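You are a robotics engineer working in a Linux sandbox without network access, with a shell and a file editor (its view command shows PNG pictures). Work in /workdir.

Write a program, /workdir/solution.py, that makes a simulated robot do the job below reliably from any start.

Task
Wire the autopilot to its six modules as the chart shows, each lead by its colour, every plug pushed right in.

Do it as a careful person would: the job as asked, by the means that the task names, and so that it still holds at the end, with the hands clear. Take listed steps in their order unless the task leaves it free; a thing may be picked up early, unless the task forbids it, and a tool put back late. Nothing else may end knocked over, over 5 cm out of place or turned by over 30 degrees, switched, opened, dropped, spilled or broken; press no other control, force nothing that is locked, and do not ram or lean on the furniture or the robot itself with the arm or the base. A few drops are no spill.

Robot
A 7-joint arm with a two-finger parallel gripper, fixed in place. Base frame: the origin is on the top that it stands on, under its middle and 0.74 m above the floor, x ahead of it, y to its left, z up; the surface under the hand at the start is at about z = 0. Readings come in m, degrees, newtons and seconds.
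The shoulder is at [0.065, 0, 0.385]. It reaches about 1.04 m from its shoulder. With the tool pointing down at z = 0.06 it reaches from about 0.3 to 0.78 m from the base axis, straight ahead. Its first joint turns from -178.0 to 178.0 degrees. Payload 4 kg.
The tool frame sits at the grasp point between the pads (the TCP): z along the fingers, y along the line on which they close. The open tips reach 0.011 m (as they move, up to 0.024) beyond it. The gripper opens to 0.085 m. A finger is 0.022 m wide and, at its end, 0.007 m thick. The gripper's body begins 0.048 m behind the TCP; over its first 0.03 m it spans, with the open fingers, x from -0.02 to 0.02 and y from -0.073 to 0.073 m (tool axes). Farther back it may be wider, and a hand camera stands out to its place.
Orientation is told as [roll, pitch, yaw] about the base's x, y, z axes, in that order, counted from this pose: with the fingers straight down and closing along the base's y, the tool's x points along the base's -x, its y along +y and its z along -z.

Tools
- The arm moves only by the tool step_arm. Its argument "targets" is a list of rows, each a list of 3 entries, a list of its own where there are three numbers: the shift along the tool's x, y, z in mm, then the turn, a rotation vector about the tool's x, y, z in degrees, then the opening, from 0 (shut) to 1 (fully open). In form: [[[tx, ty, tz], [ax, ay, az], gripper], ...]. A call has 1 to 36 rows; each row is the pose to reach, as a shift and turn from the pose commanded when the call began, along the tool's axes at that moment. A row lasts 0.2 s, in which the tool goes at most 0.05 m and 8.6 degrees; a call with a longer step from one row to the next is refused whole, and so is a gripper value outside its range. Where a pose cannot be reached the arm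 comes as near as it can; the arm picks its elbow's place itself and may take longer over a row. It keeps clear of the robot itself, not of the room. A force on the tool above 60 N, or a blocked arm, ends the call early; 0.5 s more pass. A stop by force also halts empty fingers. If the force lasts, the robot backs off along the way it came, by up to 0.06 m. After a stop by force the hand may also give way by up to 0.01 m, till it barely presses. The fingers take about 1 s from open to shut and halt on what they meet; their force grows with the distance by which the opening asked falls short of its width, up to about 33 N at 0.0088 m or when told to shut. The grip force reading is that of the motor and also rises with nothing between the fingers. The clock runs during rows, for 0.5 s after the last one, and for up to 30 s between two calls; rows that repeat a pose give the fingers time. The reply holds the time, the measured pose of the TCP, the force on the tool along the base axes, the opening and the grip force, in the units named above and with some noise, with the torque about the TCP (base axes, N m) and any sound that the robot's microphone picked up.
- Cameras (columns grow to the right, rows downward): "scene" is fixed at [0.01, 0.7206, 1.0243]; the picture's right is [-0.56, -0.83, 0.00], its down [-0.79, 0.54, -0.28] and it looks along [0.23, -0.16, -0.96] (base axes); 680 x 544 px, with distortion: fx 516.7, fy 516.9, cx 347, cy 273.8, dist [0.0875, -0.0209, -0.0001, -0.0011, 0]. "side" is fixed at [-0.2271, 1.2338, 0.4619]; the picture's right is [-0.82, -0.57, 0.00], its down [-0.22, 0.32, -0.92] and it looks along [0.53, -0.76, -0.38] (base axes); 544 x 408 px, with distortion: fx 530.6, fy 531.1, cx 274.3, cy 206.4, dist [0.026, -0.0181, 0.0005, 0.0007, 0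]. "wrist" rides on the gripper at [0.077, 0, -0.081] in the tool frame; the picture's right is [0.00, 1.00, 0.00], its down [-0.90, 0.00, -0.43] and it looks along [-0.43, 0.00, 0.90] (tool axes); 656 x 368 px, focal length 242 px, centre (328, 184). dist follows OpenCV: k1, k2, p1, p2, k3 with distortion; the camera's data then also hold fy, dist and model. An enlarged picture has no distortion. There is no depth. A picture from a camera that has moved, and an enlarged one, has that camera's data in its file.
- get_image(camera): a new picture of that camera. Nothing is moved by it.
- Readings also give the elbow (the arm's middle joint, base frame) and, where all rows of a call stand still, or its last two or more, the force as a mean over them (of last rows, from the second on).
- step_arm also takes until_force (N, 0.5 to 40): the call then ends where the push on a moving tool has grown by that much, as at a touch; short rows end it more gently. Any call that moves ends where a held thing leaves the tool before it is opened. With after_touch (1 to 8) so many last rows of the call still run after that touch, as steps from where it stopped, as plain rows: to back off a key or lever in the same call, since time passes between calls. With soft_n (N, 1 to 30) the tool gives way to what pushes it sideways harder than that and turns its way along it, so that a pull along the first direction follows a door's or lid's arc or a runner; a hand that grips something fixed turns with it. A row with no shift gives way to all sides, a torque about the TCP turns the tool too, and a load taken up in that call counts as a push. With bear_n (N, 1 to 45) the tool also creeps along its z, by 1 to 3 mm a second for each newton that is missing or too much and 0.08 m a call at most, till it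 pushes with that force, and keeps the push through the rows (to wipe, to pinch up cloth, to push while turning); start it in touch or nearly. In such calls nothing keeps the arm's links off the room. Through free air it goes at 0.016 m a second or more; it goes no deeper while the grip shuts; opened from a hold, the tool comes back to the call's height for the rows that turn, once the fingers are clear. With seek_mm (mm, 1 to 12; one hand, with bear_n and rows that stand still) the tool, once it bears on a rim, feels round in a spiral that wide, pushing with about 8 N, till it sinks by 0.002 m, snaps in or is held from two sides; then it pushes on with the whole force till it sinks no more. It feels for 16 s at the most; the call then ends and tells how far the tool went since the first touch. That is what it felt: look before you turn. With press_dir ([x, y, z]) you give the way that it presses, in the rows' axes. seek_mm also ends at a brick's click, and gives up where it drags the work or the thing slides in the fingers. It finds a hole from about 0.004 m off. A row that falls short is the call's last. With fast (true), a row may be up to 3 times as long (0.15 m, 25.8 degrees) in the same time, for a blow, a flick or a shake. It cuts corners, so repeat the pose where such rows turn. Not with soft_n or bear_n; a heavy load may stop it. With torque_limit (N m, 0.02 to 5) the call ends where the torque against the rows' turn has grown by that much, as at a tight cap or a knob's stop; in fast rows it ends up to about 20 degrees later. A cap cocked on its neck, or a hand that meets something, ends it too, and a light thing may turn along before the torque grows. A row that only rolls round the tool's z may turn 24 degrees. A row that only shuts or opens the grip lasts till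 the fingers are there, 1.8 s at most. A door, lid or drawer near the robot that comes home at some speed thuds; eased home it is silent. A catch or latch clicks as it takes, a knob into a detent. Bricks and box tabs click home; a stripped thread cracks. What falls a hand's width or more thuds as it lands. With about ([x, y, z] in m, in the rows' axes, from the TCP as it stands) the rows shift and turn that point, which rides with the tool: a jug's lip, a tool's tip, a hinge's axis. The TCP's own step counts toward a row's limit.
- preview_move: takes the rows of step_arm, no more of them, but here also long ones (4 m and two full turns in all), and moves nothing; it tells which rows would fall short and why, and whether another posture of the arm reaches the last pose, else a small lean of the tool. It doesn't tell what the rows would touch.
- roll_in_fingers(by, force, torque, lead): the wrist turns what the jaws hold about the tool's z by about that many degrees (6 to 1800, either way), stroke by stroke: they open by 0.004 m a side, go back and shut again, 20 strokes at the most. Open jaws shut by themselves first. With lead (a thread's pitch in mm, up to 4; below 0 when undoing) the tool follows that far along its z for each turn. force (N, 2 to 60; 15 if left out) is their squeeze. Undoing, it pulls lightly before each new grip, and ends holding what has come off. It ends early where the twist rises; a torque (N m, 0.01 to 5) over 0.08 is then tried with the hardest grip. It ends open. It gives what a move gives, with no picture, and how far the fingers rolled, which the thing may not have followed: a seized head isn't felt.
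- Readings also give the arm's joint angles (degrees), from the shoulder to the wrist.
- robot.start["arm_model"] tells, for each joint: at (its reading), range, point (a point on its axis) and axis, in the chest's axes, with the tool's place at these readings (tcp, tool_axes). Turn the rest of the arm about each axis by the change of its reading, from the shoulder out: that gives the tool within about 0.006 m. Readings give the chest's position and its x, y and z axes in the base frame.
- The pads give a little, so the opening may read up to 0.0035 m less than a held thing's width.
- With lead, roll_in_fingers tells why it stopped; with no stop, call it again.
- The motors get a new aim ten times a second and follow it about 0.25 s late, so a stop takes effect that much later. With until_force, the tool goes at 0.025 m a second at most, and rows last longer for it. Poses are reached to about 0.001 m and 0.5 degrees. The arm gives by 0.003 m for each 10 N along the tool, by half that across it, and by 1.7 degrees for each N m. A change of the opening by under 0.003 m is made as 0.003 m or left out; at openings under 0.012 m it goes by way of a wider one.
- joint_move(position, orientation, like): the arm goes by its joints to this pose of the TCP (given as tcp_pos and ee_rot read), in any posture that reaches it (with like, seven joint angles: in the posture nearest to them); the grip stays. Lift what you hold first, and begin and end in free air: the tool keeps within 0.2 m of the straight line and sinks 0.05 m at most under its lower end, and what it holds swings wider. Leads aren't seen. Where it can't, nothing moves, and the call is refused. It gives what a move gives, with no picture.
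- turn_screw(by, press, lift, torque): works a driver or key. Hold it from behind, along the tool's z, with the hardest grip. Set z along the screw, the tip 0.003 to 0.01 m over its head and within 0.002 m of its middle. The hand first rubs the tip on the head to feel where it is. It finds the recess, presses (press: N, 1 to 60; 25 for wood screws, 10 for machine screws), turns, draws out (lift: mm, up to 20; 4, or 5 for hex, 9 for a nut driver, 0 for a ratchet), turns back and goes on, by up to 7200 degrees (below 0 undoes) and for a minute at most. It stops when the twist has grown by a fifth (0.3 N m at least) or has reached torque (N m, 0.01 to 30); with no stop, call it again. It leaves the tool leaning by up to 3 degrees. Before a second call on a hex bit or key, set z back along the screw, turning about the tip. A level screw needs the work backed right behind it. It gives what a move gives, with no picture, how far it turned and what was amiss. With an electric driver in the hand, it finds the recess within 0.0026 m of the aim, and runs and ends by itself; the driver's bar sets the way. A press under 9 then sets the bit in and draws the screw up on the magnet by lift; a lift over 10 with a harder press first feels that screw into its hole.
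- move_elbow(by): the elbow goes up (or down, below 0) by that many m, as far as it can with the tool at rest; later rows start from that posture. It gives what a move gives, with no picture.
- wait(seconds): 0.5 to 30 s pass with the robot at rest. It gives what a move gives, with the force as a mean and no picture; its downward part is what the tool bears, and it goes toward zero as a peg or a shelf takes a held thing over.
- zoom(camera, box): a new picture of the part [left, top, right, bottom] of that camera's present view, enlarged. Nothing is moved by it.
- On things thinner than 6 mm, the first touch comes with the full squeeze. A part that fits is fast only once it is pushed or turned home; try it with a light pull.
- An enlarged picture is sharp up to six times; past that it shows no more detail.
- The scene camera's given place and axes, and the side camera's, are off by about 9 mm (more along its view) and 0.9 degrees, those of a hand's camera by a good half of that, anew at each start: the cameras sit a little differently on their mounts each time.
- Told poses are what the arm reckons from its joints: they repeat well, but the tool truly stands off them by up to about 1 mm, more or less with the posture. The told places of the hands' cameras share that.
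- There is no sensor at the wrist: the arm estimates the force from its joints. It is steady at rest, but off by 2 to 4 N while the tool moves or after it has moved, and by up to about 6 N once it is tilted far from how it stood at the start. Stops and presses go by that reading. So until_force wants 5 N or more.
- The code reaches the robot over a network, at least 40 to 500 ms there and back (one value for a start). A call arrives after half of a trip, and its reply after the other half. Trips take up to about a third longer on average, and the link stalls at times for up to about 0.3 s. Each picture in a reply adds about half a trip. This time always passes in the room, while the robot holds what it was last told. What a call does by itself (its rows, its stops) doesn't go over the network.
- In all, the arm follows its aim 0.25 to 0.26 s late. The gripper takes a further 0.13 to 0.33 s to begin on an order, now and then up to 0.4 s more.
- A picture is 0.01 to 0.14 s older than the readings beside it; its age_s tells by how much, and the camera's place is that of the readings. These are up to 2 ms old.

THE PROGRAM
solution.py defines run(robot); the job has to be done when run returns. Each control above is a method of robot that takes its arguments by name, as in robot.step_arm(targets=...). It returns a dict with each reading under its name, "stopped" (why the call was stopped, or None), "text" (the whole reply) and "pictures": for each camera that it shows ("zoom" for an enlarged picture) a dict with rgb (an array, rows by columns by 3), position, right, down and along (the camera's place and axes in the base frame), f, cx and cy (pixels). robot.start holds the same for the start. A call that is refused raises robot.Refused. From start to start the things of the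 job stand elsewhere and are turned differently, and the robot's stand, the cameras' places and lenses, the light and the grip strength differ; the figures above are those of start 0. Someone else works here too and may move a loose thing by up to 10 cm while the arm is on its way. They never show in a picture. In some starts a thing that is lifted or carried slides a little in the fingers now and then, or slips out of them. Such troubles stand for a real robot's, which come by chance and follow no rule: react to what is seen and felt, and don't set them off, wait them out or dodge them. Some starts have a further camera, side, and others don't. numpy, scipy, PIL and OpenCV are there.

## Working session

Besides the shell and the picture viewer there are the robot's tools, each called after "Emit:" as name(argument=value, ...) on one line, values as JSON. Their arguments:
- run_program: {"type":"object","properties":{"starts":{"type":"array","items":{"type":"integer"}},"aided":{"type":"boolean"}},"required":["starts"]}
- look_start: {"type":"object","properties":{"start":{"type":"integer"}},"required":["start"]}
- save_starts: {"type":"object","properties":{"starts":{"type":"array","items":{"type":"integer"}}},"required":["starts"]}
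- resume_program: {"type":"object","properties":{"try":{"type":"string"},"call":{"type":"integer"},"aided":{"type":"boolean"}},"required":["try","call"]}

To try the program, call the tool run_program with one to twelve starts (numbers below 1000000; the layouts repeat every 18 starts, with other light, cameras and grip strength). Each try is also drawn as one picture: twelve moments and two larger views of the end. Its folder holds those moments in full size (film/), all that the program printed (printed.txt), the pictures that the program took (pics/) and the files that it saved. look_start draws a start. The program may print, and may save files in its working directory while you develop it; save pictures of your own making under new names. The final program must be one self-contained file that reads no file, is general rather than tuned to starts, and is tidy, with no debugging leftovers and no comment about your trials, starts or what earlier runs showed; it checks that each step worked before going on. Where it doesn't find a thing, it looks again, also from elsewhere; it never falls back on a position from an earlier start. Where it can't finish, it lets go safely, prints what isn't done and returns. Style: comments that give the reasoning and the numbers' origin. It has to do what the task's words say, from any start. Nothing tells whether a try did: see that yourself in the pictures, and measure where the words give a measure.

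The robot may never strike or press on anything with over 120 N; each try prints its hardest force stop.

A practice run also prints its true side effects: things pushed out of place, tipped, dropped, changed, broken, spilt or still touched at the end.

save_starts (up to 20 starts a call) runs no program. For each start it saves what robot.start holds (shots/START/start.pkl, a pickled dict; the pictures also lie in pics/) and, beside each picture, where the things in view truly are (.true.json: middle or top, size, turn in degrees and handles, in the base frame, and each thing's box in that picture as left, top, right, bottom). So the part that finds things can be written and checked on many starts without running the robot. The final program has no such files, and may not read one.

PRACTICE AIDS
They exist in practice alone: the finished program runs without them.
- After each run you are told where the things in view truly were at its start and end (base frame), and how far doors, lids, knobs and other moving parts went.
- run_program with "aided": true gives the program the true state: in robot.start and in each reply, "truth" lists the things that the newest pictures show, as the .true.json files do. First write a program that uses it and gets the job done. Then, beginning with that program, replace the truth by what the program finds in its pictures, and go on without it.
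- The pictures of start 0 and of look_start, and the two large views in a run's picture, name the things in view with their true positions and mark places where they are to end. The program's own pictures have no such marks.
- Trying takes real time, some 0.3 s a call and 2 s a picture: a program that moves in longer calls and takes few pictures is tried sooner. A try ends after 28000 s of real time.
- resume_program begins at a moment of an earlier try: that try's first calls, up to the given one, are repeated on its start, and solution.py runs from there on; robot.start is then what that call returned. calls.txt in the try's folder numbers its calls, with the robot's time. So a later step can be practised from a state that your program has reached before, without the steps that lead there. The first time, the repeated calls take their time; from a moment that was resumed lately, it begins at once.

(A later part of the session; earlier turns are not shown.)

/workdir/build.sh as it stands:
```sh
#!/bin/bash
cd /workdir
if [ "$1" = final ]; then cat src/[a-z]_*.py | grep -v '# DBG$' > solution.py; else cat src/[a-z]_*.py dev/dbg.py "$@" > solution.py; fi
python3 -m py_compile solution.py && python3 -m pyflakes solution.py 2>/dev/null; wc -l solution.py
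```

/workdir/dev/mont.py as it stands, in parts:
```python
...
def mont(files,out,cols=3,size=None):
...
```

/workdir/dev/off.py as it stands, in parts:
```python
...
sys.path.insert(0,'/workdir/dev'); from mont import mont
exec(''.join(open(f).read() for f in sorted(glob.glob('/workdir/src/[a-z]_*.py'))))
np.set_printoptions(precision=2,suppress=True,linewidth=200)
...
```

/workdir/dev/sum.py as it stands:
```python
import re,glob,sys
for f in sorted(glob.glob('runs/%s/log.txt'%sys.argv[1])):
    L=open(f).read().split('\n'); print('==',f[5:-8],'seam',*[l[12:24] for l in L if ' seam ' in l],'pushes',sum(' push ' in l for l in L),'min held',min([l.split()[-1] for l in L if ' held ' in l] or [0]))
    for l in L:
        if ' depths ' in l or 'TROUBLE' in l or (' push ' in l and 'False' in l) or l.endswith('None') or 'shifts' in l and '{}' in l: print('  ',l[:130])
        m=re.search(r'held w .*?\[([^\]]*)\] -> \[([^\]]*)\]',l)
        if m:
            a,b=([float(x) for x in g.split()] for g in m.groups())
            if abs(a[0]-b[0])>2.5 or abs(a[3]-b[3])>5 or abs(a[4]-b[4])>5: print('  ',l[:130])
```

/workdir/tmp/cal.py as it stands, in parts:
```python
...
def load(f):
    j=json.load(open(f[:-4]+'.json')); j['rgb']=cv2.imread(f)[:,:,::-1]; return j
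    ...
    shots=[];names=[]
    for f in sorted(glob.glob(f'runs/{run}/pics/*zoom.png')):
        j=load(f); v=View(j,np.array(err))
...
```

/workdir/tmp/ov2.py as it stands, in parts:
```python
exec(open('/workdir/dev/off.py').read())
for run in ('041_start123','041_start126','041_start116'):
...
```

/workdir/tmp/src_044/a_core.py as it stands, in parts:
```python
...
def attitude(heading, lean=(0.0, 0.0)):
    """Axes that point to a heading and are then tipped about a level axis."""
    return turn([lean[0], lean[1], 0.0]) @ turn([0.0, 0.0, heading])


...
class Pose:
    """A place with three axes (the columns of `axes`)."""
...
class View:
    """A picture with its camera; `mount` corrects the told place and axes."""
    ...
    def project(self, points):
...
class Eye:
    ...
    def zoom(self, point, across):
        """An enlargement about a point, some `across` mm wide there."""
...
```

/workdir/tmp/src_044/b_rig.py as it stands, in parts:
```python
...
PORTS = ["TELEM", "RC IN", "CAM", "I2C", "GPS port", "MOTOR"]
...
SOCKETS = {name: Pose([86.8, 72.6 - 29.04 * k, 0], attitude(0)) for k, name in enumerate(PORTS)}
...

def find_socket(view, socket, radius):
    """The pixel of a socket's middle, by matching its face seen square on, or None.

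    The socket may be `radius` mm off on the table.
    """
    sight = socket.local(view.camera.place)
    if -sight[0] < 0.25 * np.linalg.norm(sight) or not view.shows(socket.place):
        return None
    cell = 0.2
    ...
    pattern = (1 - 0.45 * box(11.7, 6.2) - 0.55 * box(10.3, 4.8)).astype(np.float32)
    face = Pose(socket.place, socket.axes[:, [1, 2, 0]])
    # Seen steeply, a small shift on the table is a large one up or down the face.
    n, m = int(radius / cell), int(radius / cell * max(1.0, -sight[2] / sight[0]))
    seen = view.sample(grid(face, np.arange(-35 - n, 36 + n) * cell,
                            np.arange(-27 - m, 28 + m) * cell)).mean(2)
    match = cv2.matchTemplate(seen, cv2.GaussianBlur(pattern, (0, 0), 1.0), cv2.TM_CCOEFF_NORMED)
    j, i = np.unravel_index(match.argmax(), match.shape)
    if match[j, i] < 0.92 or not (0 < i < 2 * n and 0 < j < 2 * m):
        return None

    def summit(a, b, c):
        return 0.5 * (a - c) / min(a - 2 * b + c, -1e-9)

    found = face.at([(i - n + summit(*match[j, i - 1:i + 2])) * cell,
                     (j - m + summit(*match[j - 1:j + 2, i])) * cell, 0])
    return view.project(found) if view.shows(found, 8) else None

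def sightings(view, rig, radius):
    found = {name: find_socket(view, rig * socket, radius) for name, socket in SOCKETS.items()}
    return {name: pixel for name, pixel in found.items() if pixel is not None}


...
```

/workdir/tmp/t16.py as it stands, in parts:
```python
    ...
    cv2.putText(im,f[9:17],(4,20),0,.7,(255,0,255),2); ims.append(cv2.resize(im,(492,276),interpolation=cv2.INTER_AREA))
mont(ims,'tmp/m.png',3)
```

Emit:
run_program(starts=[188,189,191,193,194,197])

```text
start 188: the program ran to its end; ended at 42 s after 25 calls; force stops 0; side effects: none; picture: runs/046_start188/film.png
truly, at the start (base frame, m): red signal lead middle [0.305, 0.041, 0.011]; red plug middle [0.389, 0.126, 0.014], turned 135.0 degrees; red plug middle [0.22, -0.043, 0.014], turned 135.0 degrees; yellow signal lead middle [0.683, -0.337, 0.011]; yellow plug middle [0.767, -0.253, 0.014], turned 135.0 degrees; yellow plug middle [0.598, -0.422, 0.014], turned 135.0 degrees; blue signal lead middle [0.379, -0.033, 0.011]; blue plug middle [0.464, 0.052, 0.014], turned 135.0 degrees; blue plug middle [0.294, -0.117, 0.014], turned 135.0 degrees; green signal lead middle [0.757, -0.412, 0.011]; green plug middle [0.842, -0.327, 0.014], turned 135.0 degrees; green plug middle [0.672, -0.496, 0.014], turned 135.0 degrees; white signal lead middle [0.72, -0.374, 0.011]; white plug middle [0.804, -0.29, 0.014], turned 135.0 degrees; white plug middle [0.635, -0.458, 0.014], turned 135.0 degrees; purple signal lead middle [0.342, 0.004, 0.011]
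truly, at the end (base frame, m): red signal lead middle [0.305, 0.041, 0.011]; red plug middle [0.389, 0.126, 0.014], turned 135.0 degrees; red plug middle [0.22, -0.043, 0.014], turned 135.0 degrees; yellow signal lead middle [0.683, -0.337, 0.011]; yellow plug middle [0.767, -0.253, 0.014], turned 135.0 degrees; yellow plug middle [0.598, -0.422, 0.014], turned 135.0 degrees; blue signal lead middle [0.379, -0.033, 0.011]; blue plug middle [0.464, 0.052, 0.014], turned 135.0 degrees; blue plug middle [0.294, -0.117, 0.014], turned 135.0 degrees; green signal lead middle [0.757, -0.412, 0.011]; green plug middle [0.842, -0.327, 0.014], turned 135.0 degrees; green plug middle [0.672, -0.496, 0.014], turned 135.0 degrees; white signal lead middle [0.72, -0.374, 0.011]; white plug middle [0.804, -0.29, 0.014], turned 135.0 degrees; white plug middle [0.635, -0.458, 0.014], turned 135.0 degrees; purple signal lead middle [0.342, 0.004, 0.011]
Giving up: the arm fell short of its goal
Not plugged in: TELEM, RC IN, CAM, I2C, GPS port, MOTOR, GPS, MODEM, RANGE, RECEIVER, ESC, CAMERA

start 189: the program ran to its end; ended at 893 s after 417 calls; force stops 0; side effects: none; picture: runs/046_start189/film.png
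truly, at the start (base frame, m): red signal lead middle [0.279, 0.705, 0.011]; red plug middle [0.398, 0.708, 0.014], turned 91.0 degrees; red plug middle [0.159, 0.702, 0.014], turned 91.0 degrees; yellow signal lead middle [0.292, 0.17, 0.011]; yellow plug middle [0.411, 0.173, 0.014], turned 91.0 degrees; yellow plug middle [0.172, 0.168, 0.014], turned 91.0 degrees; blue signal lead middle [0.281, 0.6, 0.011]; blue plug middle [0.401, 0.603, 0.014], turned 91.0 degrees; blue plug middle [0.162, 0.597, 0.014], turned 91.0 degrees; green signal lead middle [0.294, 0.065, 0.011]; green plug middle [0.414, 0.068, 0.014], turned 91.0 degrees; green plug middle [0.175, 0.063, 0.014], turned 91.0 degrees; white signal lead middle [0.293, 0.118, 0.011]; white plug middle [0.413, 0.121, 0.014], turned 91.0 degrees; white plug middle [0.174, 0.116, 0.014], turned 91.0 degrees; purple signal lead middle [0.28, 0.652, 0.011]
truly, at the end (base frame, m): red signal lead middle [0.289, 0.435, 0.027]; red plug middle [0.278, 0.496, 0.031], turned -180.0 degrees; red plug middle [0.369, 0.459, 0.031], turned -88.0 degrees; yellow signal lead middle [0.31, 0.371, 0.024]; yellow plug middle [0.337, 0.275, 0.031], turned 3.0 degrees; yellow plug middle [0.37, 0.43, 0.031], turned -88.0 degrees; blue signal lead middle [0.267, 0.365, 0.023]; blue plug middle [0.228, 0.273, 0.031], turned 2.0 degrees; blue plug middle [0.369, 0.401, 0.031], turned -86.0 degrees; green signal lead middle [0.27, 0.4, 0.025]; green plug middle [0.371, 0.372, 0.031], turned 91.0 degrees; green plug middle [0.222, 0.495, 0.031], turned 1.0 degrees; white signal lead middle [0.313, 0.397, 0.026]; white plug middle [0.371, 0.344, 0.031], turned 89.0 degrees; white plug middle [0.333, 0.497, 0.031], turned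 1.0 degrees; purple signal lead middle [0.291, 0.337, 0.027]
CAM: the plug is stuck in CAM
RC IN: the plug is stuck in RC IN
All twelve plugs are home.

start 191: the program ran to its end; ended at 658 s after 329 calls; force stops 0; side effects: none; picture: runs/046_start191/film.png
truly, at the start (base frame, m): red signal lead middle [0.281, 0.679, 0.011]; red plug middle [0.4, 0.683, 0.014], turned 92.0 degrees; red plug middle [0.161, 0.676, 0.014], turned 92.0 degrees; yellow signal lead middle [0.297, 0.144, 0.011]; yellow plug middle [0.416, 0.148, 0.014], turned 92.0 degrees; yellow plug middle [0.177, 0.141, 0.014], turned 92.0 degrees; blue signal lead middle [0.284, 0.574, 0.011]; blue plug middle [0.403, 0.578, 0.014], turned 92.0 degrees; blue plug middle [0.164, 0.571, 0.014], turned 92.0 degrees; green signal lead middle [0.3, 0.039, 0.011]; green plug middle [0.419, 0.043, 0.014], turned 92.0 degrees; green plug middle [0.18, 0.036, 0.014], turned 92.0 degrees; white signal lead middle [0.298, 0.092, 0.011]; white plug middle [0.418, 0.096, 0.014], turned 92.0 degrees; white plug middle [0.179, 0.089, 0.014], turned 92.0 degrees; purple signal lead middle [0.282, 0.626, 0.011]
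truly, at the end (base frame, m): red signal lead middle [0.289, 0.41, 0.028]; red plug middle [0.278, 0.471, 0.031], turned 180.0 degrees; red plug middle [0.37, 0.435, 0.031], turned -88.0 degrees; yellow signal lead middle [0.311, 0.345, 0.025]; yellow plug middle [0.371, 0.405, 0.031], turned 93.0 degrees; yellow plug middle [0.34, 0.25, 0.031], turned -178.0 degrees; blue signal lead middle [0.269, 0.34, 0.023]; blue plug middle [0.371, 0.377, 0.031], turned 92.0 degrees; blue plug middle [0.23, 0.246, 0.031], turned -178.0 degrees; green signal lead middle [0.271, 0.374, 0.025]; green plug middle [0.372, 0.347, 0.031], turned 92.0 degrees; green plug middle [0.223, 0.469, 0.031], turned 2.0 degrees; white signal lead middle [0.314, 0.372, 0.026]; white plug middle [0.373, 0.319, 0.031], turned 89.0 degrees; white plug middle [0.333, 0.472, 0.031], turned 2.0 degrees; purple signal lead middle [0.293, 0.312, 0.027]
All twelve plugs are home.

start 193: the program ran to its end; ended at 639 s after 343 calls; force stops 0; side effects: none; picture: runs/046_start193/film.png
truly, at the start (base frame, m): red signal lead middle [0.278, 0.722, 0.011]; red plug middle [0.398, 0.722, 0.014], turned 90.0 degrees; red plug middle [0.159, 0.723, 0.014], turned 90.0 degrees; yellow signal lead middle [0.278, 0.188, 0.011]; yellow plug middle [0.397, 0.187, 0.014], turned 90.0 degrees; yellow plug middle [0.158, 0.188, 0.014], turned 90.0 degrees; blue signal lead middle [0.278, 0.617, 0.011]; blue plug middle [0.398, 0.617, 0.014], turned 90.0 degrees; blue plug middle [0.159, 0.618, 0.014], turned 90.0 degrees; green signal lead middle [0.278, 0.082, 0.011]; green plug middle [0.397, 0.082, 0.014], turned 90.0 degrees; green plug middle [0.158, 0.083, 0.014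], turned 90.0 degrees; white signal lead middle [0.278, 0.135, 0.011]; white plug middle [0.397, 0.135, 0.014], turned 90.0 degrees; white plug middle [0.158, 0.136, 0.014], turned 90.0 degrees; purple signal lead middle [0.278, 0.67, 0.011]
truly, at the end (base frame, m): red signal lead middle [0.279, 0.453, 0.027]; red plug middle [0.27, 0.514, 0.031], turned 178.0 degrees; red plug middle [0.36, 0.475, 0.031], turned -90.0 degrees; yellow signal lead middle [0.299, 0.388, 0.025]; yellow plug middle [0.361, 0.446, 0.031], turned 91.0 degrees; yellow plug middle [0.325, 0.292, 0.031], turned -179.0 degrees; blue signal lead middle [0.256, 0.383, 0.023]; blue plug middle [0.359, 0.417, 0.031], turned 93.0 degrees; blue plug middle [0.215, 0.292, 0.031], turned -179.0 degrees; green signal lead middle [0.26, 0.418, 0.025]; green plug middle [0.36, 0.388, 0.031], turned 90.0 degrees; green plug middle [0.215, 0.515, 0.031], turned 0.0 degrees; white signal lead middle [0.303, 0.414, 0.026]; white plug middle [0.36, 0.36, 0.031], turned 88.0 degrees; white plug middle [0.325, 0.514, 0.031], turned 0.0 degrees; purple signal lead middle [0.28, 0.355, 0.027]
All twelve plugs are home.

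start 194: the program ran to its end; ended at 101 s after 49 calls; force stops 0; side effects: none; picture: runs/046_start194/film.png
truly, at the start (base frame, m): red signal lead middle [0.749, 0.327, 0.011]; red plug middle [0.834, 0.243, 0.014], turned 45.0 degrees; red plug middle [0.665, 0.412, 0.014], turned 45.0 degrees; yellow signal lead middle [0.371, -0.051, 0.011]; yellow plug middle [0.456, -0.136, 0.014], turned 45.0 degrees; yellow plug middle [0.287, 0.033, 0.014], turned 45.0 degrees; blue signal lead middle [0.675, 0.253, 0.011]; blue plug middle [0.76, 0.169, 0.014], turned 45.0 degrees; blue plug middle [0.59, 0.338, 0.014], turned 45.0 degrees; green signal lead middle [0.297, -0.126, 0.011]; green plug middle [0.382, -0.21, 0.014], turned 45.0 degrees; green plug middle [0.213, -0.041, 0.014], turned 45.0 degrees; white signal lead middle [0.334, -0.088, 0.011]; white plug middle [0.419, -0.173, 0.014], turned 45.0 degrees; white plug middle [0.25, -0.004, 0.014], turned 45.0 degrees; purple signal lead middle [0.712, 0.29, 0.011]
truly, at the end (base frame, m): red signal lead middle [0.749, 0.327, 0.011]; red plug middle [0.834, 0.243, 0.014], turned 45.0 degrees; red plug middle [0.665, 0.412, 0.014], turned 45.0 degrees; yellow signal lead middle [0.371, -0.051, 0.011]; yellow plug middle [0.456, -0.136, 0.014], turned 45.0 degrees; yellow plug middle [0.287, 0.033, 0.014], turned 45.0 degrees; blue signal lead middle [0.675, 0.253, 0.011]; blue plug middle [0.76, 0.169, 0.014], turned 45.0 degrees; blue plug middle [0.59, 0.338, 0.014], turned 45.0 degrees; green signal lead middle [0.297, -0.126, 0.011]; green plug middle [0.382, -0.21, 0.014], turned 45.0 degrees; green plug middle [0.213, -0.041, 0.014], turned 45.0 degrees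; white signal lead middle [0.334, -0.088, 0.011]; white plug middle [0.419, -0.173, 0.014], turned 45.0 degrees; white plug middle [0.25, -0.004, 0.014], turned 45.0 degrees; purple signal lead middle [0.712, 0.29, 0.011]
Giving up: the rig is nowhere to be seen
Not plugged in: TELEM, RC IN, CAM, I2C, GPS port, MOTOR, GPS, MODEM, RANGE, RECEIVER, ESC, CAMERA

start 197: the program ran to its end; ended at 667 s after 357 calls; force stops 0; side effects: none; picture: runs/046_start197/film.png
truly, at the start (base frame, m): red signal lead middle [0.3, 0.82, 0.011]; red plug middle [0.419, 0.82, 0.014], turned 90.0 degrees; red plug middle [0.18, 0.82, 0.014], turned 90.0 degrees; yellow signal lead middle [0.3, 0.285, 0.011]; yellow plug middle [0.419, 0.285, 0.014], turned 90.0 degrees; yellow plug middle [0.18, 0.285, 0.014], turned 90.0 degrees; blue signal lead middle [0.3, 0.715, 0.011]; blue plug middle [0.419, 0.715, 0.014], turned 90.0 degrees; blue plug middle [0.18, 0.715, 0.014], turned 90.0 degrees; green signal lead middle [0.3, 0.18, 0.011]; green plug middle [0.419, 0.18, 0.014], turned 90.0 degrees; green plug middle [0.18, 0.18, 0.014], turned 90.0 degrees; white signal lead middle [0.3, 0.233, 0.011]; white plug middle [0.419, 0.233, 0.014], turned 90.0 degrees; white plug middle [0.18, 0.233, 0.014], turned 90.0 degrees; purple signal lead middle [0.3, 0.767, 0.011]
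truly, at the end (base frame, m): red signal lead middle [0.302, 0.551, 0.029]; red plug middle [0.291, 0.612, 0.031], turned 180.0 degrees; red plug middle [0.382, 0.573, 0.031], turned -90.0 degrees; yellow signal lead middle [0.32, 0.484, 0.025]; yellow plug middle [0.381, 0.543, 0.031], turned 91.0 degrees; yellow plug middle [0.346, 0.389, 0.031], turned -180.0 degrees; blue signal lead middle [0.278, 0.482, 0.023]; blue plug middle [0.236, 0.389, 0.031], turned 0.0 degrees; blue plug middle [0.381, 0.515, 0.031], turned -90.0 degrees; green signal lead middle [0.281, 0.515, 0.025]; green plug middle [0.381, 0.486, 0.031], turned 90.0 degrees; green plug middle [0.236, 0.612, 0.031], turned 0.0 degrees; white signal lead middle [0.324, 0.512, 0.026]; white plug middle [0.381, 0.457, 0.031], turned 89.0 degrees; white plug middle [0.346, 0.612, 0.031], turned 0.0 degrees; purple signal lead middle [0.3, 0.452, 0.027]
TELEM: the plug lies awkwardly, so it is laid afresh first
All twelve plugs are home.
```

```bash
cd /workdir && ./build.sh
```

```text
1456 solution.py
```

Emit:
run_program(starts=[188,194,189])

```text
start 188: the program ran to its end; ended at 42 s after 25 calls; force stops 0; side effects: none; picture: runs/047_start188/film.png
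truly, at the start (base frame, m): red signal lead middle [0.305, 0.041, 0.011]; red plug middle [0.389, 0.126, 0.014], turned 135.0 degrees; red plug middle [0.22, -0.043, 0.014], turned 135.0 degrees; yellow signal lead middle [0.683, -0.337, 0.011]; yellow plug middle [0.767, -0.253, 0.014], turned 135.0 degrees; yellow plug middle [0.598, -0.422, 0.014], turned 135.0 degrees; blue signal lead middle [0.379, -0.033, 0.011]; blue plug middle [0.464, 0.052, 0.014], turned 135.0 degrees; blue plug middle [0.294, -0.117, 0.014], turned 135.0 degrees; green signal lead middle [0.757, -0.412, 0.011]; green plug middle [0.842, -0.327, 0.014], turned 135.0 degrees; green plug middle [0.672, -0.496, 0.014], turned 135.0 degrees; white signal lead middle [0.72, -0.374, 0.011]; white plug middle [0.804, -0.29, 0.014], turned 135.0 degrees; white plug middle [0.635, -0.458, 0.014], turned 135.0 degrees; purple signal lead middle [0.342, 0.004, 0.011]
truly, at the end (base frame, m): red signal lead middle [0.305, 0.041, 0.011]; red plug middle [0.389, 0.126, 0.014], turned 135.0 degrees; red plug middle [0.22, -0.043, 0.014], turned 135.0 degrees; yellow signal lead middle [0.683, -0.337, 0.011]; yellow plug middle [0.767, -0.253, 0.014], turned 135.0 degrees; yellow plug middle [0.598, -0.422, 0.014], turned 135.0 degrees; blue signal lead middle [0.379, -0.033, 0.011]; blue plug middle [0.464, 0.052, 0.014], turned 135.0 degrees; blue plug middle [0.294, -0.117, 0.014], turned 135.0 degrees; green signal lead middle [0.757, -0.412, 0.011]; green plug middle [0.842, -0.327, 0.014], turned 135.0 degrees; green plug middle [0.672, -0.496, 0.014], turned 135.0 degrees; white signal lead middle [0.72, -0.374, 0.011]; white plug middle [0.804, -0.29, 0.014], turned 135.0 degrees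; white plug middle [0.635, -0.458, 0.014], turned 135.0 degrees; purple signal lead middle [0.342, 0.004, 0.011]
Giving up: the arm fell short of its goal
Not plugged in: TELEM, RC IN, CAM, I2C, GPS port, MOTOR, GPS, MODEM, RANGE, RECEIVER, ESC, CAMERA

start 194: the program ran to its end; ended at 667 s after 328 calls; force stops 0; side effects: none; picture: runs/047_start194/film.png
truly, at the start (base frame, m): red signal lead middle [0.749, 0.327, 0.011]; red plug middle [0.834, 0.243, 0.014], turned 45.0 degrees; red plug middle [0.665, 0.412, 0.014], turned 45.0 degrees; yellow signal lead middle [0.371, -0.051, 0.011]; yellow plug middle [0.456, -0.136, 0.014], turned 45.0 degrees; yellow plug middle [0.287, 0.033, 0.014], turned 45.0 degrees; blue signal lead middle [0.675, 0.253, 0.011]; blue plug middle [0.76, 0.169, 0.014], turned 45.0 degrees; blue plug middle [0.59, 0.338, 0.014], turned 45.0 degrees; green signal lead middle [0.297, -0.126, 0.011]; green plug middle [0.382, -0.21, 0.014], turned 45.0 degrees; green plug middle [0.213, -0.041, 0.014], turned 45.0 degrees; white signal lead middle [0.334, -0.088, 0.011]; white plug middle [0.419, -0.173, 0.014], turned 45.0 degrees; white plug middle [0.25, -0.004, 0.014], turned 45.0 degrees; purple signal lead middle [0.712, 0.29, 0.011]
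truly, at the end (base frame, m): red signal lead middle [0.559, 0.137, 0.028]; red plug middle [0.595, 0.186, 0.031], turned 133.0 degrees; red plug middle [0.632, 0.095, 0.031], turned -135.0 degrees; yellow signal lead middle [0.527, 0.076, 0.025]; yellow plug middle [0.611, 0.074, 0.031], turned 47.0 degrees; yellow plug middle [0.477, -0.01, 0.031], turned 136.0 degrees; blue signal lead middle [0.494, 0.103, 0.023]; blue plug middle [0.591, 0.054, 0.031], turned 45.0 degrees; blue plug middle [0.4, 0.067, 0.031], turned 136.0 degrees; green signal lead middle [0.521, 0.125, 0.025]; green plug middle [0.571, 0.033, 0.031], turned 45.0 degrees; green plug middle [0.557, 0.225, 0.031], turned -45.0 degrees; white signal lead middle [0.548, 0.091, 0.026]; white plug middle [0.55, 0.013, 0.031], turned 45.0 degrees; white plug middle [0.634, 0.147, 0.031], turned -45.0 degrees; purple signal lead middle [0.49, 0.067, 0.027]
All twelve plugs are home.

start 189: the program ran to its end; ended at 699 s after 334 calls; force stops 0; side effects: none; picture: runs/047_start189/film.png
truly, at the start (base frame, m): red signal lead middle [0.279, 0.705, 0.011]; red plug middle [0.398, 0.708, 0.014], turned 91.0 degrees; red plug middle [0.159, 0.702, 0.014], turned 91.0 degrees; yellow signal lead middle [0.292, 0.17, 0.011]; yellow plug middle [0.411, 0.173, 0.014], turned 91.0 degrees; yellow plug middle [0.172, 0.168, 0.014], turned 91.0 degrees; blue signal lead middle [0.281, 0.6, 0.011]; blue plug middle [0.401, 0.603, 0.014], turned 91.0 degrees; blue plug middle [0.162, 0.597, 0.014], turned 91.0 degrees; green signal lead middle [0.294, 0.065, 0.011]; green plug middle [0.414, 0.068, 0.014], turned 91.0 degrees; green plug middle [0.175, 0.063, 0.014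], turned 91.0 degrees; white signal lead middle [0.293, 0.118, 0.011]; white plug middle [0.413, 0.121, 0.014], turned 91.0 degrees; white plug middle [0.174, 0.116, 0.014], turned 91.0 degrees; purple signal lead middle [0.28, 0.652, 0.011]
truly, at the end (base frame, m): red signal lead middle [0.286, 0.435, 0.028]; red plug middle [0.275, 0.496, 0.031], turned -179.0 degrees; red plug middle [0.366, 0.459, 0.031], turned -88.0 degrees; yellow signal lead middle [0.308, 0.37, 0.025]; yellow plug middle [0.367, 0.43, 0.031], turned 92.0 degrees; yellow plug middle [0.335, 0.275, 0.031], turned -178.0 degrees; blue signal lead middle [0.265, 0.365, 0.023]; blue plug middle [0.367, 0.401, 0.031], turned 93.0 degrees; blue plug middle [0.225, 0.272, 0.031], turned -178.0 degrees; green signal lead middle [0.268, 0.4, 0.025]; green plug middle [0.368, 0.372, 0.031], turned 92.0 degrees; green plug middle [0.22, 0.495, 0.031], turned 1.0 degrees; white signal lead middle [0.311, 0.397, 0.026]; white plug middle [0.369, 0.344, 0.031], turned 90.0 degrees; white plug middle [0.33, 0.497, 0.031], turned 1.0 degrees; purple signal lead middle [0.289, 0.337, 0.027]
All twelve plugs are home.
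```

```bash
cd /workdir && cat runs/047_start188/log.txt | cut -c1-170; cut -c1-260 runs/047_start188/moves.txt; echo; head -12 runs/047_start194/log.txt | cut -c1-170; head -12 runs/047_start189/log.txt | cut -c1-170; ls runs/046_start194/pics | grep png | tr '\n' ' '; cat runs/046_start194/calls.txt | tr '\n' ';'
```

```text
   0.0 guess [ 522. -180.   30.    0.    0.   40.] 0.64
  12.9 coarse [ 532. -185.   30.    0.    0.   42.] 0.58
  17.3 guess [ 534. -204.   30.    0.    0.   44.] 0.64
  20.6 coarse [ 532. -185.   30.    0.    0.   42.] 0.59
  26.2 guess [ 534. -216.   30.    0.    0.   40.] 0.60
  30.8 coarse [ 532. -185.   30.    0.    0.   42.] 0.59
   6.8  6.8s 22 rows miss [-0.6  0.5  0.2] at [459.3 145.4 293.1] h -163.8 t 0.1 F [ 0.2 -0.1  0.3] w 22.4 q [ 34  23  20 101  -9  58   5]  
  12.9  6.1s 27 rows miss [-0.4 -0.9 -0.5] at [ 506.3 -193.8  319.5] h 40.0 t 0.2 F [ 0.4 -0.4  1. ] w 22.4 q [ 10  36  57  87 -32  74 -89]  
  14.5  1.6s  3 rows miss [ 0.   0.  -0.1] at [ 554.3 -164.9  249.9] h 41.9 t 0.4 F [ 0.7 -2.2  0.9] w 45.1 q [ 11  45  53  85 -37  69 -90]  
  17.3  2.8s  9 rows miss [-0.9  0.2 -0.3] at [391.1  -4.9 409.7] h -0.1 t 0.1 F [-0.3 -1.4 -1.3] w 22.4 q [  72   20   97  104  -20   80 -151]  
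  20.6  3.3s  9 rows miss [ 0.2 -0.5 -0.7] at [ 519.8 -218.4  319.3] h 44.0 t 0.0 F [ 1.5 -0.3  0.4] w 22.4 q [  5  38  54  82 -32  76 -85]  
  22.0  1.4s  3 rows miss [-0.3 -0.2 -0.9] at [ 554.  -165.1  249.1] h 42.1 t 0.2 F [-0.4 -2.1  0.3] w 45.1 q [ 11  45  53  86 -37  68 -90]  
  26.2  4.2s 16 rows miss [-0.4  0.6 -0.4] at [294.9 228.8 409.6] h 44.7 t 0.1 F [ 0.1 -0.1 -1.2] w 22.4 q [  98    4   58  104   -3   74 -174]  
  30.8  4.6s 16 rows miss [ 0.   0.1 -0.2] at [ 518.7 -228.8  319.8] h 39.9 t 0.1 F [-0.3 -0.5  0.6] w 22.4 q [  4  40  57  81 -34  77 -86]  
  32.2  1.4s  3 rows miss [-0.2  0.3 -0.3] at [ 554.1 -164.6  249.7] h 41.9 t 0.2 F [-1.4  0.2  0.2] w 45.1 q [ 12  46  55  86 -38  69 -89]  
  37.4  5.2s 21 rows miss [ 18.8 -16.9  -0.1] at [ 80.8 308.  409.9] h 90.1 t 0.2 F [-0.8 -1.4 -0.5] w 22.4 q [  89    1    4  105    0   74 -176]   out of reach, approached as far as the arm can: row 20 (row 20: joint 7 at its end (1 is at the shoulder); shor
  39.4  2.0s  1 rows miss [ 6.5 -5.7 -0.1] at [ 68.5 319.2 409.9] h 90.1 t 0.2 F [-0.2 -1.4 -1.2] w 22.4 q [ 127    2   41  105   -1   74 -176]   out of reach, approached as far as the arm can: row 1 (row 1: the arm would meet the robot's body; short by 0.008 
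  40.4  1.0s  1 rows miss [0. 0. 0.] at [ 68.5 319.2 409.9] h 90.1 t 0.2 F [-0.2 -1.4 -1.2] w 26.4 q [ 127    2   40  105   -1   74 -176]  
  41.9  1.5s  4 rows miss [ -0.2   0.9 -19.8] at [ 68.5 320.1 435.1] h 90.1 t 0.2 F [ 0.1  0.5 -0.1] w 26.4 q [ 173    0   87  101   -1   79 -175]   out of reach, approached as far as the arm can: row 3 (row 3: the arm would meet the robot's body; short by 0.0

   0.0 guess [522. 108.  30.   0.   0. -44.] 0.82
   5.0 coarse [523. 103.  30.   0.   0. -49.] 0.70
  11.0 guess [528. 108.  30.   0.   0. -44.] 0.74
  14.9 coarse [523. 103.  30.   0.   0. -48.] 0.72
  16.8 [TELEM, RC IN, CAM, I2C] [525.  103.3  40.1   0.    0.  -44.9] [-0.  -0.5  4.7  0.1 -0.1  0. ]
  19.1 [TELEM, RC IN, CAM, I2C, GPS port, GPS] [523.8 103.1  42.4   0.    0.  -44.9] [-0.4  0.4  2.5  0.1 -0.2 -0. ]
  21.2 [RC IN, CAM, I2C, GPS port, MOTOR, RECEIVER] [523.2 102.9  43.2   0.    0.  -44.9] [-1.   0.5  1.6  0.1 -0.2  0. ]
  23.2 [CAM, I2C] [523.4 103.3  43.5   0.    0.  -45. ] [-0.6  0.5  1.3  0.1 -0.2  0.1]
  26.9 [RECEIVER, ESC, CAMERA] [523.6 100.6  42.6   0.    0.  -44.9] [-2.4  2.   3.   0.1 -0.2  0.1]
  40.0 seam [-0.1  0. ] [-2.4 -3.  13.7  0.1 -0.2  0.1]
  40.0 rig [523.7 100.5  30.8   0.    0.  -45. ] [-2.5 -3.  13.7  0.1 -0.2  0.1] 30.80
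  44.1 chart [172.   22.  -27.8   0.    0.    0. ] [red, yellow, blue, green, white, purple, white, red, green, yellow, purple, blue]
   0.0 guess [282. 390.  30.   0.   0.   0.] 0.76
   4.9 coarse [283. 382.  30.   0.   0.   0.] 0.67
   6.9 [TELEM, RC IN, CAM, I2C, GPS port, MOTOR] [287.6 382.   30.1   0.    0.    1.4] [-0.  -0.1 -0.1  0.   0.1  0.1]
   9.3 [TELEM, RC IN, CAM, I2C, GPS port, GPS] [289.6 383.   30.6   0.    0.    1.3] [-0.  -0.1  0.3 -0.3  0.3  0.1]
  11.6 [RC IN, CAM, I2C, GPS port, MOTOR, RECEIVER] [289.2 382.8  30.9   0.    0.    1.4] [-0.2 -0.3 -0.2 -0.4  0.3  0.1]
  13.8 [CAM, I2C] [289.1 382.9  31.2   0.    0.    1.3] [-0.2 -0.4 -0.4 -0.4  0.3  0.1]
  17.6 [RECEIVER, ESC, CAMERA] [286.5 385.5  32.4   0.    0.    1.3] [ 2.5 -2.  -2.6 -0.3  0.3  0.2]
  28.9 seam [-0.2  0. ] [ 2.5 -2.8 -1.  -0.3  0.3  0.2]
  28.9 rig [286.5 385.4  30.6   0.    0.    1.3] [ 2.3 -2.8 -1.  -0.3  0.3  0.2] 30.60
  33.2 chart [188.   -4.  -27.8   0.    0.    0. ] [red, yellow, blue, green, white, purple, white, red, green, yellow, purple, blue]
  36.1 spot blue 480 [[0.51, [-116.  213.  -15.   -4. -126. -126.]], [0.40, [112. 212. -14.  90.  -5.   2.]]]
  36.1 spot blue 75.00 [[0.70, [-116.  215.  -17.   -1.    9. -180.]]]
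000_scene.png 000_side.png 000_wrist.png 001_scene.png 002_wrist.png 005_wrist.png 007_zoom.png 010_scene.png 011_wrist.png 013_wrist.png 016_zoom.png 018_scene.png 019_wrist.png 021_wrist.png 024_zoom.png 029_scene.png 030_wrist.png 034_wrist.png 037_zoom.png 039_scene.png 040_wrist.png 042_wrist.png 045_zoom.png 051_scene.png 052_wrist.png 058_wrist.png 061_zoom.png 1 0.2 s get_image;2 0.6 s get_image;3 5.3 s step_arm;4 5.7 s get_image;5 7.3 s step_arm;6 7.6 s zoom;7 11.4 s step_arm;8 11.8 s get_image;9 12.2 s get_image;10 15.4 s step_arm;11 15.7 s get_image;12 17.4 s step_arm;13 17.7 s zoom;14 21.5 s step_arm;15 21.8 s get_image;16 22.2 s get_image;17 26.6 s step_arm;18 26.9 s get_image;19 28.6 s step_arm;20 28.9 s zoom;21 35.0 s step_arm;22 40.5 s step_arm;23 40.8 s get_image;24 41.3 s get_image;25 47.1 s step_arm;26 51.1 s step_arm;27 51.5 s get_image;28 52.9 s step_arm;29 53.2 s zoom;30 57.8 s step_arm;31 58.1 s get_image;32 58.6 s get_image;33 62.8 s step_arm;34 63.1 s get_image;35 64.9 s step_arm;36 65.2 s zoom;37 71.4 s step_arm;38 76.5 s step_arm;39 79.3 s step_arm;40 79.6 s get_image;41 80.1 s get_image;42 86.0 s step_arm;43 91.0 s step_arm;44 95.5 s step_arm;45 95.9 s get_image;46 97.3 s step_arm;47 97.6 s zoom;48 99.2 s step_arm;49 100.8 s step_arm;
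```

```bash
cd /workdir && cat runs/046_start194/pics/007_zoom.json; echo; cat >> dev/off.py <<'E'
from PIL import Image
def picview(base,mount=None):
    j=json.load(open(base+'.json')); j['rgb']=np.array(Image.open(base+'.png').convert('RGB'))
    return View(j,mount)
E
cat > tmp/s1.py <<'E'
exec(open('/workdir/dev/off.py').read())
import inspect as _i
src=''.join(open(f).read() for f in sorted(glob.glob('/workdir/src/[a-z]_*.py')))
a=src.index('def find_socket'); b=src.index('def sightings')
code=src[a:b].replace('def find_socket','def fs').replace('    if match[j, i] < 0.92','    return match[j,i],(i-n)*cell,(j-m)*cell,n*cell,m*cell\n    if match[j, i] < 0.92')
exec(code)
ims=[]
for run,k,rig in (('046_start188','007',Pose([532,-185,30],attitude(42))),('046_start194','007',Pose([523,103,30],attitude(-49))),('046_start194','016',Pose([523,103,30],attitude(-48)))):
    fs_=sorted(glob.glob(f'runs/{run}/pics/*zoom.png')); base=fs_[0 if k=='007' else 1][:-4]
    v=picview(base); print(base)
    im=np.ascontiguousarray(v.rgb[:,:,::-1].astype('u1'))
    for n in PORTS:
        print(n,np.round(fs(v,rig*SOCKETS[n],13.0),2))
        cv2.circle(im,tuple(int(x) for x in v.project((rig*SOCKETS[n]).place)),3,(255,0,255),-1)
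    ims.append(im)
mont(ims,'tmp/m.png',2)
E
python3 tmp/s1.py
```

```text
{"position": [0.4918, 0.1374, 0.3314], "right": [0.7535, 0.6574, 0.0055], "down": [0.5913, -0.6815, 0.4312], "along": [0.2872, -0.3217, -0.9022], "f": 1077.6, "cx": 330.2, "cy": 215.2, "age_s": 0.02}
runs/046_start188/pics/009_zoom
TELEM [ 0.95  1.2   2.6  13.   29.2 ]
RC IN [ 0.94  1.2   5.4  13.   29.2 ]
CAM [ 0.93  1.6   8.4  13.   29.2 ]
I2C [ 0.92  2.8  11.2  13.   29.2 ]
GPS port [ 0.9  4.4 14.  13.  29.2]
MOTOR [ 0.88  6.6  16.6  13.   29.2 ]
runs/046_start194/pics/007_zoom
TELEM [ 0.9 11.4  2.6 13.  29.4]
RC IN [ 0.9  9.4  7.4 13.  29.4]
CAM [ 0.9  8.4 12.  13.  29.4]
I2C [ 0.89  8.2  16.6  13.   29.4 ]
GPS port [ 0.87  9.   21.   13.   29.4 ]
MOTOR [ 0.85 10.6  25.2  13.   29.4 ]
runs/046_start194/pics/016_zoom
TELEM [ 0.93  9.4   5.   13.   29.4 ]
RC IN [ 0.93  7.8   8.6  13.   29.4 ]
CAM [ 0.94  7.   12.2  13.   29.4 ]
I2C [ 0.93  6.8  15.6  13.   29.4 ]
GPS port [ 0.91  7.4  19.   13.   29.4 ]
MOTOR [ 0.9  8.8 22.2 13.  29.4]
```

View /workdir/tmp/m.png

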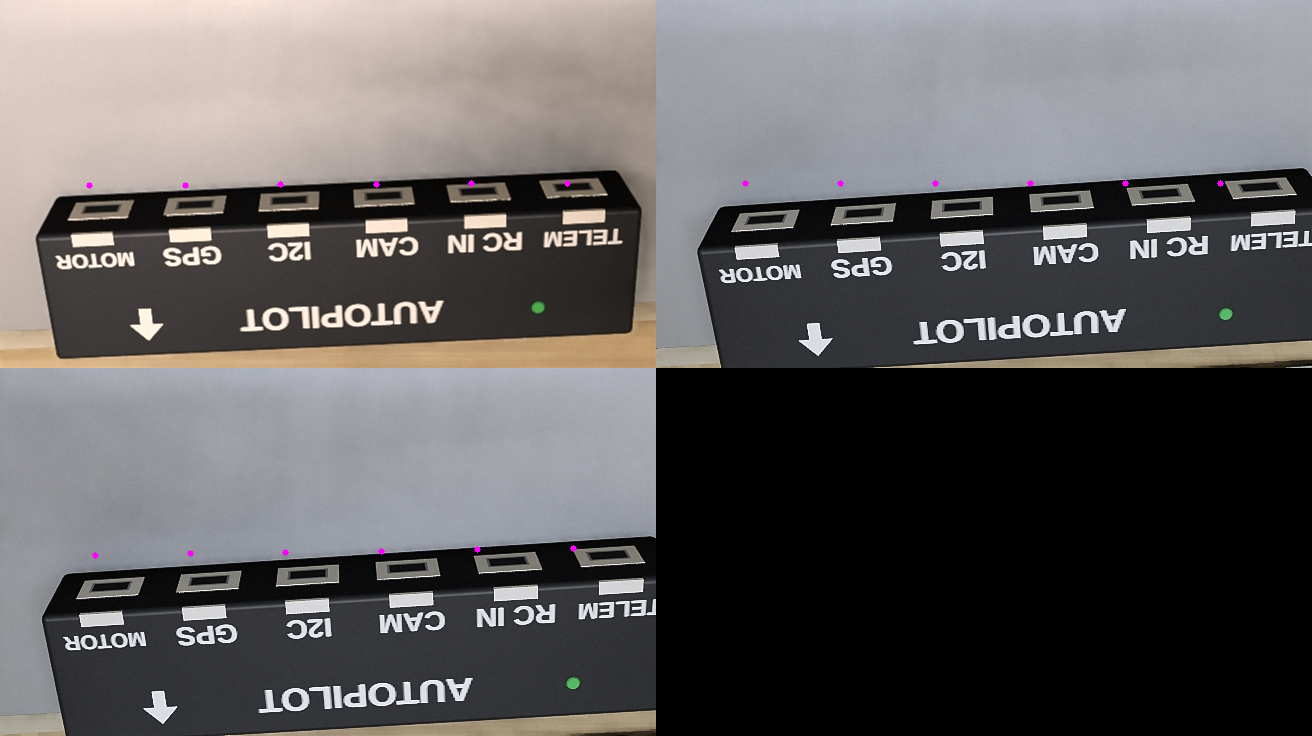

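```bash
cd /workdir && awk '{printf "%s:%s:%s ", $1,$2,substr($4,1,4)}' runs/046_start189/calls.txt | cut -c1-2600; echo; python3 dev/sum.py '047_*'; grep -E "push|held|shifts" runs/047_start189/log.txt | head -21 | cut -c1-140; ls runs/046_start189/pics | grep png | head -60 | tr '\n' ' '
```

```text
1:0.2:get_ 2:0.7:get_ 3:5.1:step 4:5.4:get_ 5:7.1:step 6:7.4:zoom 7:9.5:step 8:9.8:zoom 9:11.9:step 10:12.2:zoom 11:13.8:step 12:14.2:zoom 13:17.6:step 14:17.9:zoom 15:20.0:step 16:26.0:step 17:27.2:step 18:28.7:step 19:29.0:zoom 20:33.1:step 21:33.4:get_ 22:37.1:step 23:37.4:get_ 24:39.6:zoom 25:40.4:zoom 26:43.7:step 27:44.1:zoom 28:45.8:step 29:46.1:zoom 30:49.0:step 31:50.9:step 32:51.9:step 33:53.5:step 34:57.1:step 35:59.9:step 36:65.7:step 37:66.0:zoom 38:66.7:zoom 39:69.1:step 40:70.3:step 41:87.9:step 42:88.9:step 43:91.9:step 44:93.0:step 45:96.0:step 46:97.0:step 47:100.0:step 48:101.0:step 49:104.2:step 50:105.2:step 51:107.4:step 52:108.6:step 53:111.2:step 54:113.0:step 55:114.6:step 56:117.0:step 57:117.3:get_ 58:119.1:step 59:119.5:zoom 60:121.5:step 61:121.8:zoom 62:123.6:step 63:123.9:zoom 64:125.6:step 65:125.9:zoom 66:129.4:step 67:129.7:zoom 68:133.3:step 69:133.6:zoom 70:135.8:step 71:136.1:zoom 72:137.7:step 73:138.0:zoom 74:140.6:step 75:142.5:step 76:143.7:step 77:145.2:step 78:148.9:step 79:154.4:step 80:160.2:step 81:160.6:zoom 82:161.3:zoom 83:163.7:step 84:165.1:step 85:170.7:step 86:172.1:step 87:174.1:step 88:175.3:step 89:175.7:zoom 90:176.4:zoom 91:178.4:step 92:179.6:step 93:197.2:step 94:198.2:step 95:201.2:step 96:202.2:step 97:204.1:step 98:205.8:step 99:211.0:step 100:211.3:zoom 101:213.8:step 102:214.1:zoom 103:215.6:step 104:216.0:zoom 105:218.6:step 106:220.4:step 107:221.5:step 108:223.1:step 109:227.0:step 110:227.3:zoom 111:228.1:zoom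 112:230.1:step 113:231.3:step 114:237.4:step 115:240.4:step 116:241.4:step 117:242.8:step 118:244.4:step 119:248.2:step 120:248.5:get_ 121:250.8:zoom 122:251.6:zoom 123:255.3:step 124:255.6:zoom 125:257.3:step 126:257.6:zoom 127:260.3:step 128:262.1:step 129:263.3:step 130:264.7:step 131:268.3:step 132:271.8:step 133:277.6:step 134:277.9:zoom 135:278.6:zoom 136:281.0:step 137:282.3:step 138:286.4:step 139:287.8:step 140:289.4:step 141:294.8:step 142:297.0:step 143:297.3:zoom 144:299.5:step 145:299.8:zoom 146:301.5:step 147:301.8:zoom 148:304.6:step 149:306.4:step 150:307.5:step 151:309.1:step 152:313.1:step 153:313.5:zoom 154:314.2:zoom 155:316.0:step 156:317.1:step 157:326.4:step 158:327.8:step 159:329.4:step 160:334.9:step 161:338.5:step 162:338.8:get_ 163:341.0:zoom 164:341.8:zoom 165:345.1:step 166:345.5:zoom 167:347.1:step 168:347.4:zoom 169:350.3:step 170:352.1:step 171:353.1:step 172:354.5:step 173:358.1:step 174:360.3:step 175:366.1:step 176:366.4:zoom 177:367.1:zoom 178:369.5:step 179:370.7:step 180:388.3:step 181:389.4:step 182:391.0:step 183:392.2:step 184:395.0:step 18

== 047_start188 seam pushes 0 min held 0
== 047_start189 seam [-0.2  0. ]  pushes 15 min held 0.40
     74.3 push CAM seek -4.50 False [ 0.5 -0.2  0.2 -1.1 -3.   0.9] [-7.3 -0.3  0.8] 14.00
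    313.5 push RECEIVER seek -4.50 False [ 5.   0.4  4.6 -2.1 -3.8  0.2] [-3.9  1.3 -0.6] 14.00
    317.5 push RECEIVER rock -2.50 False [ 5.4  0.2  4.3 -0.1 -2.2 -0.2] [-5.8  1.6  1. ] 14.00
    693.1 depths [0.59, 0.78, 0.85, -0.29, 0.03, -0.35, 0.64, 1.22, 0.14, 0.21, 0.37, 0.71] 12
== 047_start194 seam [-0.1  0. ]  pushes 12 min held 0.38
    661.3 depths [0.66, 0.33, 0.39, 0.06, -0.29, 0.17, 0.19, 1.15, 0.10, -0.06, 0.40, 0.30] 12
  64.4 held w 14.00 [  4.9   0.  -20.5  -0.1   0.1   0. ] -> [  4.4   0.  -20.5  -0.1   3.1  -0. ] 0.53
  64.4    shifts CAM {RC IN:[ 0.1 -0. ], CAM:[0.  0.1]}
  74.3 push CAM seek -4.50 False [ 0.5 -0.2  0.2 -1.1 -3.   0.9] [-7.3 -0.3  0.8] 14.00
  79.3 held w 14.00 [  4.4   0.  -20.5  -0.    0.    0. ] -> [  4.4   0.  -20.5  -0.    3.   -0. ] 0.62
  79.3    shifts CAM {CAM:[ 0.3 -0.1]}
  88.7 push CAM seek -7.00 True [ 6.8 -0.1  0.5  0.1 -4.   0.3] [-7.6 -0.2  1.6] 14.00
 113.8 held w 14.00 [  4.9   0.  -20.5   0.1   0.    0. ] -> [  5.4   0.  -20.5   0.1   0.    0. ] 0.70
 113.8    shifts CAMERA {CAMERA:[ 0.2 -0.1]}
 123.7 push CAMERA seek -4.50 True [ 7.7  0.1 -0.1 -0.2 -0.1 -0.3] [-9.   0.1 -0.7] 14.00
 160.9 held w 14.00 [  4.9  -0.  -20.1   0.1  -0.1   0. ] -> [  3.9   0.  -20.1   0.1  -3.1  -0. ] 0.42
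 160.9    shifts I2C {I2C:[-0.  0.], GPS port:[-0.   0.2]}
 172.4 push I2C seek -4.50 True [ 6.5  0.3  0.1  0.4 -1.3  0.9] [-7.4 -0.5  2.4] 14.00
 200.8 held w 14.00 [  4.7   0.  -20.7   0.   -0.1   0. ] -> [  4.    0.  -20.7  -1.5  -0.1  -0. ] 0.67
 200.8    shifts RANGE {RANGE:[ 0.7 -0.3]}
 216.7 push RANGE seek -4.50 True [6.6 0.1 0.4 1.1 0.2 1.3] [-7.4 -0.   0.2] 14.00
 256.1 held w 14.00 [  5.3  -0.  -20.1   0.    0.    0. ] -> [  4.8   0.  -20.1  -1.5   3.    0. ] 0.40
 256.1    shifts RC IN {TELEM:[-0.1 -0.4], RC IN:[-0.1 -0.4]}
 265.7 push RC IN seek -4.50 True [ 7.3 -0.1  0.7 -0.4 -2.   0.4] [-7.8  0.3  1.3] 14.00
 290.5 held w 14.00 [  5.2  -0.  -20.4   0.    0.    0. ] -> [  5.5   0.  -20.4   0.    0.    0. ] 0.68
 290.5    shifts RECEIVER {RECEIVER:[-0.2 -0.1]}
 313.5 push RECEIVER seek -4.50 False [ 5.   0.4  4.6 -2.1 -3.8  0.2] [-3.9  1.3 -0.6] 14.00
000_scene.png 000_side.png 000_wrist.png 001_scene.png 002_wrist.png 004_wrist.png 007_zoom.png 009_zoom.png 012_zoom.png 014_zoom.png 017_zoom.png 023_zoom.png 026_wrist.png 028_wrist.png 029_zoom.png 031_zoom.png 033_zoom.png 036_zoom.png 047_zoom.png 048_zoom.png 072_wrist.png 074_zoom.png 077_zoom.png 079_zoom.png 081_zoom.png 084_zoom.png 086_zoom.png 088_zoom.png 091_zoom.png 101_zoom.png 102_zoom.png 111_zoom.png 112_zoom.png 124_zoom.png 126_zoom.png 128_zoom.png 135_zoom.png 136_zoom.png 146_wrist.png 147_zoom.png 149_zoom.png 151_zoom.png 153_zoom.png 162_zoom.png 163_zoom.png 173_zoom.png 175_zoom.png 177_zoom.png 184_zoom.png 185_zoom.png 194_wrist.png 195_zoom.png 196_zoom.png 198_zoom.png 200_zoom.png 209_zoom.png 210_zoom.png 222_wrist.png 224_zoom.png 226_zoom.png 
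```

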